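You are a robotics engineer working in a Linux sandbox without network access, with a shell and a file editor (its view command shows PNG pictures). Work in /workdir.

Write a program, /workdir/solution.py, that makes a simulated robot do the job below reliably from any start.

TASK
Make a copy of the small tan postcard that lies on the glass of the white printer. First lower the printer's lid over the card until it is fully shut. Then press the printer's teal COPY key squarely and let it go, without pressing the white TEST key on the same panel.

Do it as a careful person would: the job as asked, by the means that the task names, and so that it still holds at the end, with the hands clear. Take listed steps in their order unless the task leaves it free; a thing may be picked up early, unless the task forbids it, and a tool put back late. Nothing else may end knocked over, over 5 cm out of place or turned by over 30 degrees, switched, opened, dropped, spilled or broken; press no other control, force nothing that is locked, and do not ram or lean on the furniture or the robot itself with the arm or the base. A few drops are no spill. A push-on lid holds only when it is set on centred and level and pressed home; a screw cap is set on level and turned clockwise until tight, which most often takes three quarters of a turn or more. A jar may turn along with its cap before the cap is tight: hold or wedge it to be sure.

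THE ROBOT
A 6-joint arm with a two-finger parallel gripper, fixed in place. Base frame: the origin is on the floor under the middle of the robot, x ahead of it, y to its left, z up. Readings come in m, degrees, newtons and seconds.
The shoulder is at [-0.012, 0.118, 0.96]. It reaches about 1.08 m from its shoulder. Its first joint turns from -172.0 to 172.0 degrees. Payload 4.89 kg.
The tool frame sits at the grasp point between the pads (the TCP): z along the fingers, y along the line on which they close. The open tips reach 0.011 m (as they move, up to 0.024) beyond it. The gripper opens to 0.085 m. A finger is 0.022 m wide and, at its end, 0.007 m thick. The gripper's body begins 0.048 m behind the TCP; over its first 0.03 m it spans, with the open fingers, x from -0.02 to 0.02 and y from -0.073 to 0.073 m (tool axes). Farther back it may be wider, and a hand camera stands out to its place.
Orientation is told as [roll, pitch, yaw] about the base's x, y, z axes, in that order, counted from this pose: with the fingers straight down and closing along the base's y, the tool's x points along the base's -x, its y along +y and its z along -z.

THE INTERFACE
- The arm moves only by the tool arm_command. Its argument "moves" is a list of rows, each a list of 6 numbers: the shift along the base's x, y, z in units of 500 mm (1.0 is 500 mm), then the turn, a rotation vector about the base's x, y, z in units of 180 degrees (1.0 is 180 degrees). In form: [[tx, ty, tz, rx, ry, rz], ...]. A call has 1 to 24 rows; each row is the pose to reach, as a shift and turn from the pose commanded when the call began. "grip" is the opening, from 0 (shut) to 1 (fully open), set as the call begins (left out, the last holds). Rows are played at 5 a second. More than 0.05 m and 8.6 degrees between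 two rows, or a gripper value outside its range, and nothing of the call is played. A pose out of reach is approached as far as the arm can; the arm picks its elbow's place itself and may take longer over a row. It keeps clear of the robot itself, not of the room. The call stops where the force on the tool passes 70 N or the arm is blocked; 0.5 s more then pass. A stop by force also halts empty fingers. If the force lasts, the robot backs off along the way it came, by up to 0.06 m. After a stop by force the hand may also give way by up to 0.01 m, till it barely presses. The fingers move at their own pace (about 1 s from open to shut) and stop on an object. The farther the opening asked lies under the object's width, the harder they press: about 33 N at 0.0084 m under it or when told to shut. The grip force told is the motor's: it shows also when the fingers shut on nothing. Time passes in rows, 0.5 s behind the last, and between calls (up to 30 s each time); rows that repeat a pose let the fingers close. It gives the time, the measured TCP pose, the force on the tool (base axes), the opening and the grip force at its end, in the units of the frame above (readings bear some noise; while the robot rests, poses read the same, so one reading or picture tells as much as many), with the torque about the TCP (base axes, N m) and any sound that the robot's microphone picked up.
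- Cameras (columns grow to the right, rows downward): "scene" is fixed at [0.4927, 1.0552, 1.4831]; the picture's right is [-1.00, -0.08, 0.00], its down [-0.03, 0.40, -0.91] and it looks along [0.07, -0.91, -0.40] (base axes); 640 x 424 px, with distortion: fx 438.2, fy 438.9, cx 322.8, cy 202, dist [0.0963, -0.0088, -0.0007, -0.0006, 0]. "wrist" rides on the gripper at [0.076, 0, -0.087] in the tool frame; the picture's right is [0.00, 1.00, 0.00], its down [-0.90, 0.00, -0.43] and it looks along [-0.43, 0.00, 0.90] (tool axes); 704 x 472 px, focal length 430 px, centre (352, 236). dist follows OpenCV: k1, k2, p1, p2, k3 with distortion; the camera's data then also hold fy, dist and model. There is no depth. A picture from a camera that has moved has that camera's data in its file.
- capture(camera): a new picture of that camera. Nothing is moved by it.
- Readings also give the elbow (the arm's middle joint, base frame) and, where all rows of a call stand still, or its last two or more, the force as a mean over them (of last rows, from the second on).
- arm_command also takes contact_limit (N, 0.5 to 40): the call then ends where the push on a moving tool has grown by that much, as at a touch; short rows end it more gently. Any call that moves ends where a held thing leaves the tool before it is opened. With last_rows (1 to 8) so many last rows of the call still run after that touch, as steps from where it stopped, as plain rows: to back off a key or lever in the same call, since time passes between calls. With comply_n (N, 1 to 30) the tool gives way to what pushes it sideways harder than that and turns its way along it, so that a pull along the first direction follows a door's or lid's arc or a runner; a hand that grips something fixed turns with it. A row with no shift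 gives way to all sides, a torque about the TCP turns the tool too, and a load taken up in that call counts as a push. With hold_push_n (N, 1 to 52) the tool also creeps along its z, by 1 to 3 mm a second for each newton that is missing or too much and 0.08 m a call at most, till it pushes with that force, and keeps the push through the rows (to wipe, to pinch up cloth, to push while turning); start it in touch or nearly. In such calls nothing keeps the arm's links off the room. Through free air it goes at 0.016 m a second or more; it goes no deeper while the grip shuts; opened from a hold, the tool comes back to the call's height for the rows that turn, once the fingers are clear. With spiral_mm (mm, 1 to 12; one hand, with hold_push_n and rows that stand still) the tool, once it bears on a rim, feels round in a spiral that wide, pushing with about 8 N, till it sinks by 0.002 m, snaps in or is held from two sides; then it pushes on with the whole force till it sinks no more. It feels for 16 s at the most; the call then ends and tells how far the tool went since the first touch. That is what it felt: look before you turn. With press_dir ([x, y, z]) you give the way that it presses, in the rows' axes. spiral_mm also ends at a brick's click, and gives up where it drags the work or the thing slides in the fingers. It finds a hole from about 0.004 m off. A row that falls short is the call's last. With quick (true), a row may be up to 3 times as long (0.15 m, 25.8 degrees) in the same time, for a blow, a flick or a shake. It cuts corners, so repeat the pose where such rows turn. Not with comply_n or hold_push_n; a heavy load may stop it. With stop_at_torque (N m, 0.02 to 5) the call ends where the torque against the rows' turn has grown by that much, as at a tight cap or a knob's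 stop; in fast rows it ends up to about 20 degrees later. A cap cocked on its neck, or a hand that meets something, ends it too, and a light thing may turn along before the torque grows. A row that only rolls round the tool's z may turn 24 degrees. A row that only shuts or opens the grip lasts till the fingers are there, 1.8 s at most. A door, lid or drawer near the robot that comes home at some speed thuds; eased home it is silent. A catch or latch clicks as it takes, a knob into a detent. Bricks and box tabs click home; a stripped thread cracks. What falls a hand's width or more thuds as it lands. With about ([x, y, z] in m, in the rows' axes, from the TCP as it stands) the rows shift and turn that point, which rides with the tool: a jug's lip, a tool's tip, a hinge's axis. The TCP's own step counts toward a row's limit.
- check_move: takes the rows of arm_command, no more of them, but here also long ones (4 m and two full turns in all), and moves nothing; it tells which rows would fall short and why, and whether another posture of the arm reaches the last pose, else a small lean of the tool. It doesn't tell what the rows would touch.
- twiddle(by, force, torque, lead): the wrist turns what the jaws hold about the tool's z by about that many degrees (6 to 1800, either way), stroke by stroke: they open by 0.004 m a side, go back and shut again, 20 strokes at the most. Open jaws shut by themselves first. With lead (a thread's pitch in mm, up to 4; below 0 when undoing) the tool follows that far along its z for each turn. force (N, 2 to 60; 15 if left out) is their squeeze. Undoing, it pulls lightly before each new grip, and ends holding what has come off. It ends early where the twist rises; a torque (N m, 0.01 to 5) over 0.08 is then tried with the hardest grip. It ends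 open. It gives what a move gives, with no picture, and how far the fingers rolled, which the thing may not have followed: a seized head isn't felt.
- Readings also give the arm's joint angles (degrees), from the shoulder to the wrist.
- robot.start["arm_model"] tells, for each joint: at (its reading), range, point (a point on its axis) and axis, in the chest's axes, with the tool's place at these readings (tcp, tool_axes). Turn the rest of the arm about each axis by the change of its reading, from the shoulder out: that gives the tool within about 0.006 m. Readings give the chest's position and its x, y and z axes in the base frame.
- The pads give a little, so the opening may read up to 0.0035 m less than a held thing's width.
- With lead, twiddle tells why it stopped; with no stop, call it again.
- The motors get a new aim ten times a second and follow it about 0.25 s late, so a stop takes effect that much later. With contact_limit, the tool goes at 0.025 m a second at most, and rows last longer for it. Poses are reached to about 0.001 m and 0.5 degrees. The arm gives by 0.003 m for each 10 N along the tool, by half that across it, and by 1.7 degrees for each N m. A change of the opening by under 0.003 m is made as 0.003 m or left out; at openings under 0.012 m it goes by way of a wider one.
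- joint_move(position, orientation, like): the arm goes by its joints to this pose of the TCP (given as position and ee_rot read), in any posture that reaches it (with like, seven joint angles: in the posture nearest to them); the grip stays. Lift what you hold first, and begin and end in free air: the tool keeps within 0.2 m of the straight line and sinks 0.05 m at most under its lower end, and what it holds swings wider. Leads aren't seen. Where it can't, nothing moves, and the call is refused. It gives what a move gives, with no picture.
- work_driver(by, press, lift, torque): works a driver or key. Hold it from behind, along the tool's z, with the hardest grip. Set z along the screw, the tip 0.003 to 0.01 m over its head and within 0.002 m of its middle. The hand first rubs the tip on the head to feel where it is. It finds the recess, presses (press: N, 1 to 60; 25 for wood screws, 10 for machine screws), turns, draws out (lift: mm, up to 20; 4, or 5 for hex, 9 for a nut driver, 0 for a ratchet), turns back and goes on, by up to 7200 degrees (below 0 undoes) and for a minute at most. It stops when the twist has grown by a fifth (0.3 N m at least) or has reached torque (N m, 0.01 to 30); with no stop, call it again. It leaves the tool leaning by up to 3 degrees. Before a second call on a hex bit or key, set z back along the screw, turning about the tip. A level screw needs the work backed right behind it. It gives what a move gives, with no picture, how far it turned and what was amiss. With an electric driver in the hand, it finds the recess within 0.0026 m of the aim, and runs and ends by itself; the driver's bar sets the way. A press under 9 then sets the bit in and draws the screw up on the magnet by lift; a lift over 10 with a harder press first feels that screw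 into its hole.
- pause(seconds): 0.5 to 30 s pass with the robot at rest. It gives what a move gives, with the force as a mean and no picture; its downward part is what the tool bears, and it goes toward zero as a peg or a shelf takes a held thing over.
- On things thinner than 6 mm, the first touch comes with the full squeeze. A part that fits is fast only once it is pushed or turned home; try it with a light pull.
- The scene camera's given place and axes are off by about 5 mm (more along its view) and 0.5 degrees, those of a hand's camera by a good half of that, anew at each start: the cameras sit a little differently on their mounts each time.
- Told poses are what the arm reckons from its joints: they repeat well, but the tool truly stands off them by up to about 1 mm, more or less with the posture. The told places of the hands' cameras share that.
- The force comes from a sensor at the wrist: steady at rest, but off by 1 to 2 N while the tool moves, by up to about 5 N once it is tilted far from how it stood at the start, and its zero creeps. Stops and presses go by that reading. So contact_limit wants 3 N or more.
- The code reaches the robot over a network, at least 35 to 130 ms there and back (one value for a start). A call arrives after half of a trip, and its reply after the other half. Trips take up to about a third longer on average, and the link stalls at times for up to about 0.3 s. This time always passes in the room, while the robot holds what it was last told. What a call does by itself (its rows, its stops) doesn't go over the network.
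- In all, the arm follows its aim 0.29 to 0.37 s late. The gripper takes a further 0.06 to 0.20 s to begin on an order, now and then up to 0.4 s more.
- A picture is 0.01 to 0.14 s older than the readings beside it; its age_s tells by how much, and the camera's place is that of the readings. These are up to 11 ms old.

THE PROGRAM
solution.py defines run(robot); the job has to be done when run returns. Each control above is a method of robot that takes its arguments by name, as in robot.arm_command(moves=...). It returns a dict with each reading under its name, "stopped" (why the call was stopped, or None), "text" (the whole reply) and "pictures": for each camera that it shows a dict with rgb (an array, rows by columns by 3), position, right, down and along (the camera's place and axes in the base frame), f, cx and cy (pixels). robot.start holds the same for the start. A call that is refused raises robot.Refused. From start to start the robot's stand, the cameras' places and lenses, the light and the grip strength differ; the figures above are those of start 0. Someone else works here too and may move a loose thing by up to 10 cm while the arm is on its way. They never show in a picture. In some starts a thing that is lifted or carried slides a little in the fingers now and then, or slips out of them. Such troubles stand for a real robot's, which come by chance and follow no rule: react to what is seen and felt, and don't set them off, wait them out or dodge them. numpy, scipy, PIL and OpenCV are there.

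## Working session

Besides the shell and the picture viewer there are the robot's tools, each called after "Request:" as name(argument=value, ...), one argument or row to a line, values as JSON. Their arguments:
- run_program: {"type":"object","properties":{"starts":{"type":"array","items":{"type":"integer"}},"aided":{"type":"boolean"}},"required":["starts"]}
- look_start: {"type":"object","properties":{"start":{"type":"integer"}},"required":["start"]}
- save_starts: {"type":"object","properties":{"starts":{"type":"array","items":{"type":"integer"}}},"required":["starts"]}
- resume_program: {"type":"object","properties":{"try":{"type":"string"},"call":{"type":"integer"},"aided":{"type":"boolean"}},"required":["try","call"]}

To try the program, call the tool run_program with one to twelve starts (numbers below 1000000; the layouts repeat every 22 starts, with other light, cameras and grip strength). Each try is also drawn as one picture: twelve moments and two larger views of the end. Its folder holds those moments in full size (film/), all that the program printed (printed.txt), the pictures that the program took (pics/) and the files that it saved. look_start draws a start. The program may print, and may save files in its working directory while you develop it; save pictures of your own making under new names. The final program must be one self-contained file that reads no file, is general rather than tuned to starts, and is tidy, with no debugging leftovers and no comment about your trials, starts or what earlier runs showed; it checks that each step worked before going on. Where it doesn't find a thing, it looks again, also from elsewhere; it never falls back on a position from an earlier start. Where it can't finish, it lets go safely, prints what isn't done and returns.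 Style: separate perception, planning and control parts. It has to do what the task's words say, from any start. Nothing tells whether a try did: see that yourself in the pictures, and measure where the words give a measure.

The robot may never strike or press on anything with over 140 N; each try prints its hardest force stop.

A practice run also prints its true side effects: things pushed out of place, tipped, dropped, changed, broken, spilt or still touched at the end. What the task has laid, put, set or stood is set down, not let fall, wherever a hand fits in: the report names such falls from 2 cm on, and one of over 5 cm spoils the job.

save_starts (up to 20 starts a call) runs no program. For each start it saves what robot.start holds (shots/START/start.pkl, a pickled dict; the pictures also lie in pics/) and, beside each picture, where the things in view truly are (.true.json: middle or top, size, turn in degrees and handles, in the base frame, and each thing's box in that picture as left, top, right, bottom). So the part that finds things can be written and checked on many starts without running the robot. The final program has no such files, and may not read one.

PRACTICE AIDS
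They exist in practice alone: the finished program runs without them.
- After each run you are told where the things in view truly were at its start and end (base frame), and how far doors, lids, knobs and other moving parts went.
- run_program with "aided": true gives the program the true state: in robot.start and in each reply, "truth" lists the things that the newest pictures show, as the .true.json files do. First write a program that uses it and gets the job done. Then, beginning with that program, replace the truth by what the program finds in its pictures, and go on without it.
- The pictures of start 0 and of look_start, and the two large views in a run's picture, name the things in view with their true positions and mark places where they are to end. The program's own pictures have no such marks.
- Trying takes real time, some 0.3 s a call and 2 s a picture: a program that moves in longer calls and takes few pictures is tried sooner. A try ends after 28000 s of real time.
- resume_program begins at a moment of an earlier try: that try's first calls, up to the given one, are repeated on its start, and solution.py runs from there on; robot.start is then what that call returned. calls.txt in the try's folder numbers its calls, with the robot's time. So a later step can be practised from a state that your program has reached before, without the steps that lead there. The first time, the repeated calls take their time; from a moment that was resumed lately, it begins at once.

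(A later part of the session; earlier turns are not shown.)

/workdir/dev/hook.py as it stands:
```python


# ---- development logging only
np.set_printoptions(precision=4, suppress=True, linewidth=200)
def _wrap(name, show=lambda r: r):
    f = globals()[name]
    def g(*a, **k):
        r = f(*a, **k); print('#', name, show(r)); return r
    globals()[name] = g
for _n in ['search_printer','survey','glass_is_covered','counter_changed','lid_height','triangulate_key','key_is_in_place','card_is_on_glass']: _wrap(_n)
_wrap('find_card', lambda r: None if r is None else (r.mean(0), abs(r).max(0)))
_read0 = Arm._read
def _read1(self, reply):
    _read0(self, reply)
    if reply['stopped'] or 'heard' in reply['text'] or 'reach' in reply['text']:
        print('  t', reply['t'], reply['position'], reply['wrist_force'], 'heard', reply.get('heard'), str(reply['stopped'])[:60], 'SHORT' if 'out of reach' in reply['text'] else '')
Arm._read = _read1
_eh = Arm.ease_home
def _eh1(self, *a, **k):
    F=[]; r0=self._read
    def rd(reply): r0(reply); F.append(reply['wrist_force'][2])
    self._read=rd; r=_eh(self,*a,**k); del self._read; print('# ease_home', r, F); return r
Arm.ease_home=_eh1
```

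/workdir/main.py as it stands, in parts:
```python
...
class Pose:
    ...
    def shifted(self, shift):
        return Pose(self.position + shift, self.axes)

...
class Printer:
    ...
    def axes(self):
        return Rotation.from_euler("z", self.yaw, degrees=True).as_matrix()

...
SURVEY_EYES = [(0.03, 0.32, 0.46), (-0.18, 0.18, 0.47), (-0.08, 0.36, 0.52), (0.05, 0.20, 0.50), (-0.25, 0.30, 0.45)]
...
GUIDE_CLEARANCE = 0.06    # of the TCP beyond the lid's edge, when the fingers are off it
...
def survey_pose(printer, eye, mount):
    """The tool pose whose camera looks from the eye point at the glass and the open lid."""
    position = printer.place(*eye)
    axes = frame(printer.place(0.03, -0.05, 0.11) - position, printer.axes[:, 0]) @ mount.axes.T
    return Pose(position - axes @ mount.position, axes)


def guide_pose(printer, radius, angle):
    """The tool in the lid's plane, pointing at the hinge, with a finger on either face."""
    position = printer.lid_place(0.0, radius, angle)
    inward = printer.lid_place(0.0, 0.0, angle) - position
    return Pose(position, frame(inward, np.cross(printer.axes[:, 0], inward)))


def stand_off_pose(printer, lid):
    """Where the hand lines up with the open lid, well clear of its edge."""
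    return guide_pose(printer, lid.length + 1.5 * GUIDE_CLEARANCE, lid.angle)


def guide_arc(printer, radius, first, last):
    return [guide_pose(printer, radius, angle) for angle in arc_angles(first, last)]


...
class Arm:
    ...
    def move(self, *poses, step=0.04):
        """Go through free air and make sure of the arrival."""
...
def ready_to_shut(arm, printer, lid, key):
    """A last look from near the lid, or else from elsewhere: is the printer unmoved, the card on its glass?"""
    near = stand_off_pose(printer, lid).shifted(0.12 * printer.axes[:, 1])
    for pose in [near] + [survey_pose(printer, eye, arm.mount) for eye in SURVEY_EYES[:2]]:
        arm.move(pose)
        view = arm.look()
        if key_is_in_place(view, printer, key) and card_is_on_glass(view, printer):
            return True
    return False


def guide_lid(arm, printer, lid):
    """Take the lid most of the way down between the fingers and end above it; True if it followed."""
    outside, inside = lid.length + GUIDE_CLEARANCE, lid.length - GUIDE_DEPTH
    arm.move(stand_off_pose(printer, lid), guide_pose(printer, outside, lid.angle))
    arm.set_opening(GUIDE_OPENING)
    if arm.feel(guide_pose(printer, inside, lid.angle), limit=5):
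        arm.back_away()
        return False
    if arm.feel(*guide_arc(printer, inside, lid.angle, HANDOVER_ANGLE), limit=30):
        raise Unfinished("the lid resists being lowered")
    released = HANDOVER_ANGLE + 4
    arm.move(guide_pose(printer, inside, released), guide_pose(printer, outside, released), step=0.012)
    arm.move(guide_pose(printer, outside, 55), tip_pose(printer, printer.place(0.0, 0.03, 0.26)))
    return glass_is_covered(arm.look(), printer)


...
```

View /workdir/dev/z.png

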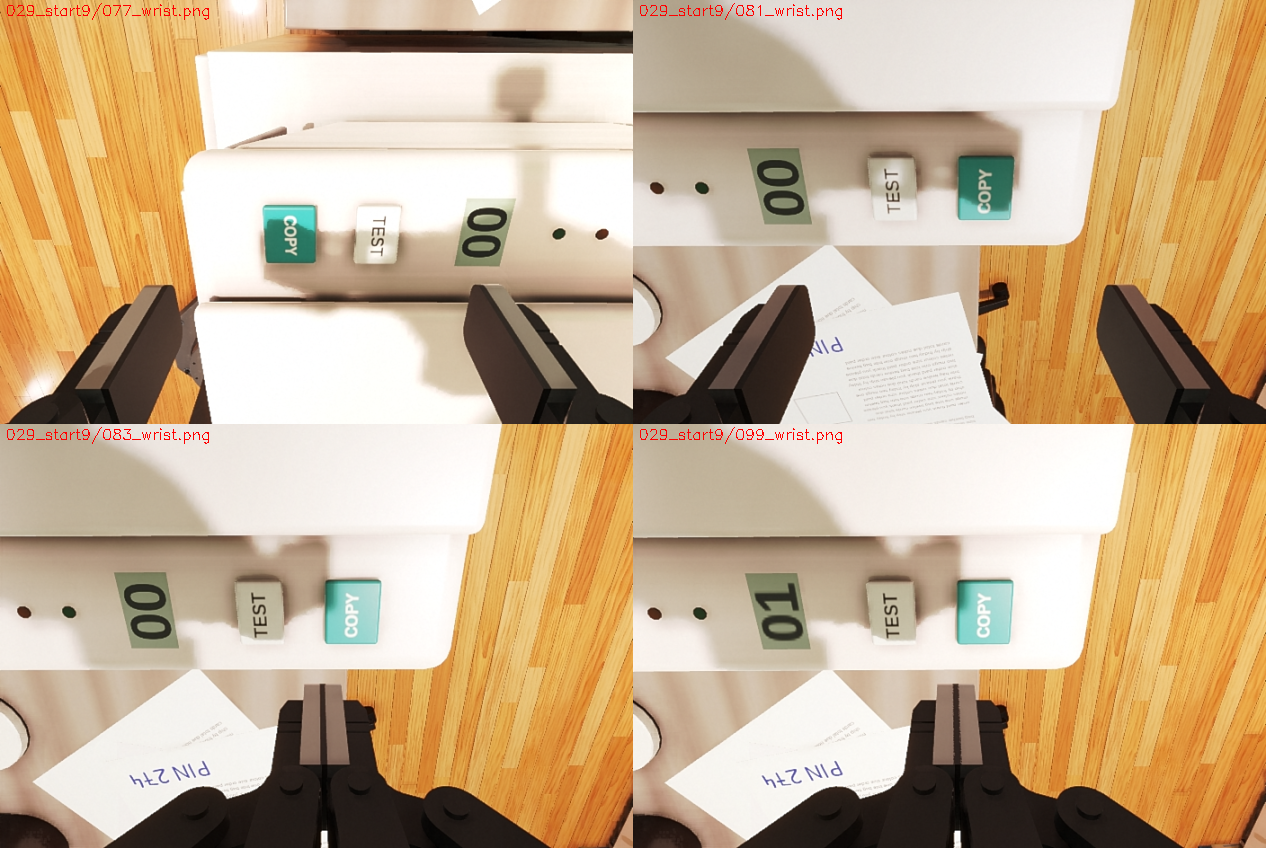

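```bash
cd /workdir && python3 - <<'EOF'
s=open('main.py').read()
old=s[s.index('def stand_off_pose(printer, lid):'):s.index('def guide_arc(')]
s=s.replace(old,'''def approach_pose(printer, lid):
    """Where the hand waits in front of the open lid, at a height that clears its edge."""
    return guide_pose(printer, lid.length + GUIDE_CLEARANCE, lid.angle).shifted(0.14 * printer.axes[:, 1])


''')
s=s.replace('''    near = stand_off_pose(printer, lid).shifted(0.12 * printer.axes[:, 1])
    for pose in [near] + [survey_pose(printer, eye, arm.mount) for eye in SURVEY_EYES[:2]]:
''','''    for pose in [approach_pose(printer, lid)] + [survey_pose(printer, eye, arm.mount) for eye in SURVEY_EYES[:2]]:
''')
s=s.replace("arm.move(stand_off_pose(printer, lid), guide_pose(printer, outside, lid.angle))","arm.move(approach_pose(printer, lid), guide_pose(printer, outside, lid.angle))")
open('main.py','w').write(s)
EOF
grep -n stand_off main.py; awk 'length>120' main.py; diff dev/main_v2.py main.py; cat main.py dev/hook.py > solution.py
```

```text
348c348
< KEY_CLEARANCE = 0.07      # of the fingertips over the key, so that they do not hide it
---
> HOVER_CLEARANCE = 0.04    # of the fingertips above the shut lid, while the key is looked at
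384,386c384,386
< def stand_off_pose(printer, lid):
<     """Where the hand lines up with the open lid, well clear of its edge."""
<     return guide_pose(printer, lid.length + 1.5 * GUIDE_CLEARANCE, lid.angle)
---
> def approach_pose(printer, lid):
>     """Where the hand waits in front of the open lid, at a height that clears its edge."""
>     return guide_pose(printer, lid.length + GUIDE_CLEARANCE, lid.angle).shifted(0.14 * printer.axes[:, 1])
406a407,411
> def over_key_pose(printer, key, height):
>     """The shut fingertips straight above the key, at this height over the floor."""
>     return tip_pose(printer, np.array([key[0], key[1], height]))
> 
> 
562,563c567
<     near = stand_off_pose(printer, lid).shifted(0.12 * printer.axes[:, 1])
<     for pose in [near] + [survey_pose(printer, eye, arm.mount) for eye in SURVEY_EYES[:2]]:
---
>     for pose in [approach_pose(printer, lid)] + [survey_pose(printer, eye, arm.mount) for eye in SURVEY_EYES[:2]]:
574c578
<     arm.move(stand_off_pose(printer, lid), guide_pose(printer, outside, lid.angle))
---
>     arm.move(approach_pose(printer, lid), guide_pose(printer, outside, lid.angle))
624,627c628,634
< def aim_at_key(arm, printer, key):
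<     """Hover over the key and place it from two opposite sides, which cancels the camera's offset."""
<     for shift in ((0.0, 0.0, 0.0), (0.0, 0.015, 0.015), (0.0, -0.015, 0.015)):
<         hover = tip_pose(printer, key + KEY_CLEARANCE * UP + printer.axes @ shift)
---
> def aim_at_key(arm, printer, key, lid_top):
>     """Hover over the key and see it between the open fingers; returns its place and the hovering pose.
> 
>     Two views from opposite sides cancel the camera's offset on its mount.
>     """
>     for aside in (0.0, 0.015, -0.015):
>         hover = over_key_pose(printer, key + aside * printer.axes[:, 1], lid_top + HOVER_CLEARANCE)
628a636
>         arm.set_opening(FULL_OPENING)
637c645
<             return found, hover, views[-1]
---
>             return found, hover
644,646c652,656
<         key, hover, before = aim_at_key(arm, printer, key)
<         over_key = tip_pose(printer, np.array([key[0], key[1], max(key[2] + 0.006, lid_top - 0.003)]))
<         arm.move(over_key, step=0.015)
---
>         key, hover = aim_at_key(arm, printer, key, lid_top)
>         arm.set_opening(0.0)
>         before = arm.look()
>         ready = over_key_pose(printer, key, max(key[2] + 0.006, lid_top - 0.003))
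>         arm.move(over_key_pose(printer, key, lid_top + 0.015), ready, step=0.01)
648c658
<         arm.move(over_key, hover, step=0.02)
---
>         arm.move(ready, hover, step=0.02)
```

Request:
run_program(
  starts=[101,112,57,75],
)

```text
start 101: the program ran to its end; ended at 127 s after 69 calls; force stops 0; side effects: none; picture: runs/030_start101/film.png
truly, at the start (base frame, m): printer lid middle [0.773, 0.136, 1.005], turned to 85.0 degrees (shut 0.0, open 85.0); printer copy key middle [0.771, 0.425, 0.868], slid to -0.0 (shut 0.0, open 0.002); printer test page key middle [0.799, 0.396, 0.868], slid to -0.0 (shut 0.0, open 0.002); diffuser dome middle [0.221, -0.429, 1.257], turned -135.0 degrees; scent diffuser middle [0.221, -0.429, 1.161], turned -135.0 degrees
truly, at the end (base frame, m): printer lid middle [0.689, 0.22, 0.875], turned to -0.0 degrees (shut 0.0, open 85.0); printer copy key middle [0.771, 0.425, 0.868], slid to -0.0 (shut 0.0, open 0.002); printer test page key middle [0.799, 0.396, 0.868], slid to -0.0 (shut 0.0, open 0.002); printer middle [0.74, 0.215, 0.835], turned -135.0 degrees; printer ink door middle [0.75, 0.439, 0.795], turned to 0.1 degrees (shut 0.0, open 70.0); printer paper stack middle [0.857, 0.098, 0.886], turned -135.0 degrees; phone charging pad plug middle [0.972, 0.113, 1.166], turned -135.0 degrees; phone charging pad cord middle [0.996, 0.198, 0.955]
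truly, parts that move: printer lid turns from 0 (shut) to 85 (open) degrees: 85 at the start, -0 to 85 on the way, -0 at the end; printer copy key slides from 0 (shut) to 2 (open) mm: -0 at the start, -0 to 2.5 on the way, -0 at the end; printer test page key slides from 0 (shut) to 2 (open) mm: -0 at the start, -0 to -0 on the way, -0 at the end; printer ink door turns from 0 (shut) to 70 (open) degrees: 0 at the start, 0 to 0.1 on the way, 0.1 at the end; upper filing drawer slides from 0 (shut) to 317 (open) mm: 0 at the start, 0 to 0 on the way, 0 at the end
# search_printer Printer(centre=array([0.6843, 0.2041, 0.866 ]), yaw=np.float64(44.837805601415994), size=array([0.2904, 0.2147]))
# triangulate_key [0.7746 0.4216 0.8686]
# survey (Printer(centre=array([0.6965, 0.2154, 0.8686]), yaw=np.float64(44.74219232155058), size=array([0.2836, 0.2099])), Lid(angle=84.0, length=0.26391887176298023), array([0.7746, 0.4216, 0.8686]))
# key_is_in_place True
# find_card (array([0.0062, 0.0045]), array([0.0432, 0.054 ]))
# card_is_on_glass True
# glass_is_covered True
  t 68.4 [0.6167, 0.2955, 0.9042] [-1.8, 1.0, 5.1] heard click None 
# ease_home True [0.9, 0.8, 0.7, 1.0, 0.7, 0.1, 0.7, 0.1, 0.2, 0.3, 1.8, 3.5, 5.7, 7.9, 9.9, 11.9, 14.4, 5.1, 13.1]
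  t 76.4 [0.7286, 0.1836, 0.9043] [0.2, 0.4, 1.2] heard None stopped in row 14: the force on the tool changed by as much  
# lid_height 0.8803
  t 81.5 [0.6159, 0.2961, 0.9044] [0.2, 0.7, 0.6] heard None stopped in row 14: the force on the tool changed by as much  
# lid_height 0.8804
# triangulate_key [0.7709 0.4268 0.8738]
  t 116.4 [0.77, 0.4267, 0.8914] [0.6, 1.3, 3.3] heard click None 
# ease_home True [0.4, 0.9, 0.7, -0.3, 0.2, 0.0, 0.4, 2.3, 3.3, 8.5]
# counter_changed True
Done: the lid is shut over the card and COPY was pressed once.

start 112: the program ran to its end; ended at 121 s after 65 calls; force stops 0; side effects: none; picture: runs/030_start112/film.png
truly, at the start (base frame, m): printer lid middle [0.808, 0.1, 1.005], turned to 85.0 degrees (shut 0.0, open 85.0); printer copy key middle [0.806, 0.389, 0.868], slid to -0.0 (shut 0.0, open 0.002); printer test page key middle [0.834, 0.361, 0.868], slid to -0.0 (shut 0.0, open 0.002)
truly, at the end (base frame, m): printer lid middle [0.724, 0.185, 0.875], turned to -0.0 degrees (shut 0.0, open 85.0); printer copy key middle [0.806, 0.389, 0.868], slid to -0.0 (shut 0.0, open 0.002); printer test page key middle [0.834, 0.361, 0.868], slid to -0.0 (shut 0.0, open 0.002); printer middle [0.776, 0.179, 0.835], turned -135.0 degrees; printer ink door middle [0.785, 0.403, 0.795], turned to 0.1 degrees (shut 0.0, open 70.0); printer paper stack middle [0.893, 0.062, 0.886], turned -135.0 degrees; phone charging pad cord middle [1.031, 0.163, 0.955]; phone charging pad plug middle [1.007, 0.078, 1.166], turned -135.0 degrees
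truly, parts that move: printer lid turns from 0 (shut) to 85 (open) degrees: 85 at the start, -0 to 85 on the way, -0 at the end; printer copy key slides from 0 (shut) to 2 (open) mm: -0 at the start, -0 to 2.5 on the way, -0 at the end; printer test page key slides from 0 (shut) to 2 (open) mm: -0 at the start, -0 to -0 on the way, -0 at the end; printer ink door turns from 0 (shut) to 70 (open) degrees: 0 at the start, 0 to 0.1 on the way, 0.1 at the end; upper filing drawer slides from 0 (shut) to 317 (open) mm: 0 at the start, 0 to 0 on the way, 0 at the end
# search_printer Printer(centre=array([0.7293, 0.1787, 0.8752]), yaw=np.float64(45.25076047835276), size=array([0.2907, 0.2144]))
# triangulate_key [0.8052 0.3922 0.8695]
# survey (Printer(centre=array([0.7296, 0.1832, 0.8661]), yaw=np.float64(45.13309393969267), size=array([0.2875, 0.2124])), Lid(angle=84.0, length=0.268423689331723), array([0.8052, 0.3922, 0.8695]))
# key_is_in_place True
# find_card (array([0.0017, 0.0008]), array([0.0392, 0.0508]))
# card_is_on_glass True
# glass_is_covered True
  t 65.1 [0.6476, 0.2654, 0.905] [-0.2, -0.5, 0.2] heard click None 
# ease_home True [0.1, 0.0, 0.0, -0.1, 0.5, 0.5, 0.4, -0.1, 0.6, 3.1, 3.9, 5.6, 7.5, 9.8, 12.1, 0.2, 8.3]
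  t 72.8 [0.7615, 0.1514, 0.9047] [0.9, -0.2, 0.2] heard None stopped in row 13: the force on the tool changed by as much  
# lid_height 0.8806999999999999
  t 78.0 [0.6468, 0.2656, 0.9047] [-0.1, -0.2, 0.3] heard None stopped in row 13: the force on the tool changed by as much  
# lid_height 0.8806999999999999
# triangulate_key [0.8058 0.3917 0.8698]
  t 110.1 [0.8055, 0.3917, 0.8917] [-0.3, -0.5, 2.2] heard click None 
# ease_home True [-0.1, -0.1, 0.1, 0.6, 0.3, 1.4, 2.2, 8.0]
# counter_changed True
Done: the lid is shut over the card and COPY was pressed once.

start 57: the program ran to its end; ended at 113 s after 63 calls; force stops 0; side effects: none; picture: runs/030_start57/film.png
truly, at the start (base frame, m): printer lid middle [0.773, 0.136, 1.005], turned to 85.0 degrees (shut 0.0, open 85.0); printer copy key middle [0.771, 0.425, 0.868], slid to -0.0 (shut 0.0, open 0.002); printer test page key middle [0.799, 0.396, 0.868], slid to -0.0 (shut 0.0, open 0.002)
truly, at the end (base frame, m): printer lid middle [0.689, 0.22, 0.875], turned to -0.0 degrees (shut 0.0, open 85.0); printer copy key middle [0.771, 0.425, 0.868], slid to -0.0 (shut 0.0, open 0.002); printer test page key middle [0.799, 0.396, 0.868], slid to -0.0 (shut 0.0, open 0.002); printer middle [0.74, 0.215, 0.835], turned -135.0 degrees; printer ink door middle [0.75, 0.439, 0.795], turned to 0.1 degrees (shut 0.0, open 70.0); printer paper stack middle [0.857, 0.098, 0.886], turned -135.0 degrees
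truly, parts that move: printer lid turns from 0 (shut) to 85 (open) degrees: 85 at the start, -0 to 85 on the way, -0 at the end; printer copy key slides from 0 (shut) to 2 (open) mm: -0 at the start, -0 to 2.5 on the way, -0 at the end; printer test page key slides from 0 (shut) to 2 (open) mm: -0 at the start, -0 to -0 on the way, -0 at the end; printer ink door turns from 0 (shut) to 70 (open) degrees: 0 at the start, 0 to 0.1 on the way, 0.1 at the end; upper filing drawer slides from 0 (shut) to 317 (open) mm: 0 at the start, 0 to 0 on the way, 0 at the end
# search_printer Printer(centre=array([0.7029, 0.2171, 0.8735]), yaw=np.float64(45.681709320425796), size=array([0.2893, 0.2155]))
# triangulate_key [0.7658 0.4232 0.8645]
# survey (Printer(centre=array([0.6888, 0.216 , 0.8641]), yaw=np.float64(45.13361744790933), size=array([0.2848, 0.21  ])), Lid(angle=83.0, length=0.27003063498366325), array([0.7658, 0.4232, 0.8645]))
# key_is_in_place True
# find_card (array([ 0.0051, -0.0075]), array([0.0426, 0.058 ]))
# card_is_on_glass True
# glass_is_covered True
  t 58.3 [0.6047, 0.3, 0.9064] [-0.1, 0.1, 0.2] heard click None 
# ease_home True [0.5, 0.6, 0.4, 0.0, 0.2, 0.3, 1.5, 3.3, 4.7, 6.5, 7.9, 9.9, 0.2, 6.8]
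  t 65.6 [0.7192, 0.1856, 0.9053] [0.1, 0.3, 0.8] heard None stopped in row 12: the force on the tool changed by as much  
# lid_height 0.8813
  t 70.6 [0.6043, 0.3003, 0.9054] [0.1, -0.1, 0.6] heard None stopped in row 12: the force on the tool changed by as much  
# lid_height 0.8814
# triangulate_key [0.7709 0.4267 0.8651]
  t 102.7 [0.7711, 0.4266, 0.8923] [-0.9, -0.2, 3.8] heard click None 
# ease_home True [0.2, -0.1, 0.0, 0.0, 0.0, 1.6, 3.0, 3.8, 9.8]
# counter_changed True
Done: the lid is shut over the card and COPY was pressed once.

start 75: the program ran to its end; ended at 115 s after 64 calls; force stops 0; side effects: none; picture: runs/030_start75/film.png
truly, at the start (base frame, m): printer lid middle [0.808, 0.171, 1.005], turned to 85.0 degrees (shut 0.0, open 85.0); printer copy key middle [0.806, 0.46, 0.868], slid to -0.0 (shut 0.0, open 0.002); printer test page key middle [0.834, 0.432, 0.868], slid to -0.0 (shut 0.0, open 0.002)
truly, at the end (base frame, m): printer lid middle [0.724, 0.256, 0.875], turned to -0.0 degrees (shut 0.0, open 85.0); printer copy key middle [0.806, 0.46, 0.868], slid to -0.0 (shut 0.0, open 0.002); printer test page key middle [0.834, 0.432, 0.868], slid to -0.0 (shut 0.0, open 0.002); printer middle [0.776, 0.25, 0.835], turned -135.0 degrees; printer ink door middle [0.785, 0.474, 0.795], turned to 0.1 degrees (shut 0.0, open 70.0); printer paper stack middle [0.893, 0.133, 0.886], turned -135.0 degrees
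truly, parts that move: printer lid turns from 0 (shut) to 85 (open) degrees: 85 at the start, -0 to 85 on the way, -0 at the end; printer copy key slides from 0 (shut) to 2 (open) mm: -0 at the start, -0 to 2.5 on the way, -0 at the end; printer test page key slides from 0 (shut) to 2 (open) mm: -0 at the start, -0 to -0 on the way, -0 at the end; printer ink door turns from 0 (shut) to 70 (open) degrees: 0 at the start, 0 to 0.1 on the way, 0.1 at the end; upper filing drawer slides from 0 (shut) to 317 (open) mm: 0 at the start, 0 to 0 on the way, 0 at the end
# search_printer Printer(centre=array([0.7381, 0.246 , 0.8633]), yaw=np.float64(44.849244533485404), size=array([0.2911, 0.2142]))
# triangulate_key [0.8016 0.4601 0.8635]
# survey (Printer(centre=array([0.7247, 0.2519, 0.8629]), yaw=np.float64(45.177709398446225), size=array([0.2855, 0.2105])), Lid(angle=84.0, length=0.268479737676896), array([0.8016, 0.4601, 0.8635]))
# key_is_in_place True
# find_card (array([ 0.0037, -0.0042]), array([0.0422, 0.0552]))
# card_is_on_glass True
# glass_is_covered True
  t 60.9 [0.6421, 0.3345, 0.9044] [-1.3, -0.3, 5.9] heard click None 
# ease_home True [1.1, 0.7, 0.5, 0.5, 0.5, 1.0, 2.8, 4.7, 6.3, 8.6, 10.5, 12.2, 14.6, 15.0, 5.9, 14.1]
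  t 70.0 [0.7558, 0.2209, 0.9047] [0.4, -0.5, 0.9] heard None stopped in row 12: the force on the tool changed by as much  
# lid_height 0.8806999999999999
  t 74.8 [0.641, 0.335, 0.9046] [0.3, 0.2, 0.5] heard None stopped in row 12: the force on the tool changed by as much  
# lid_height 0.8805999999999999
# triangulate_key [0.8056 0.4622 0.8662]
  t 105.3 [0.8053, 0.4622, 0.8921] [0.2, -0.2, 3.4] heard click None 
# ease_home True [0.6, 0.6, 0.8, 0.5, 0.8, 2.8, 3.4, 8.3]
# counter_changed True
Done: the lid is shut over the card and COPY was pressed once.
```

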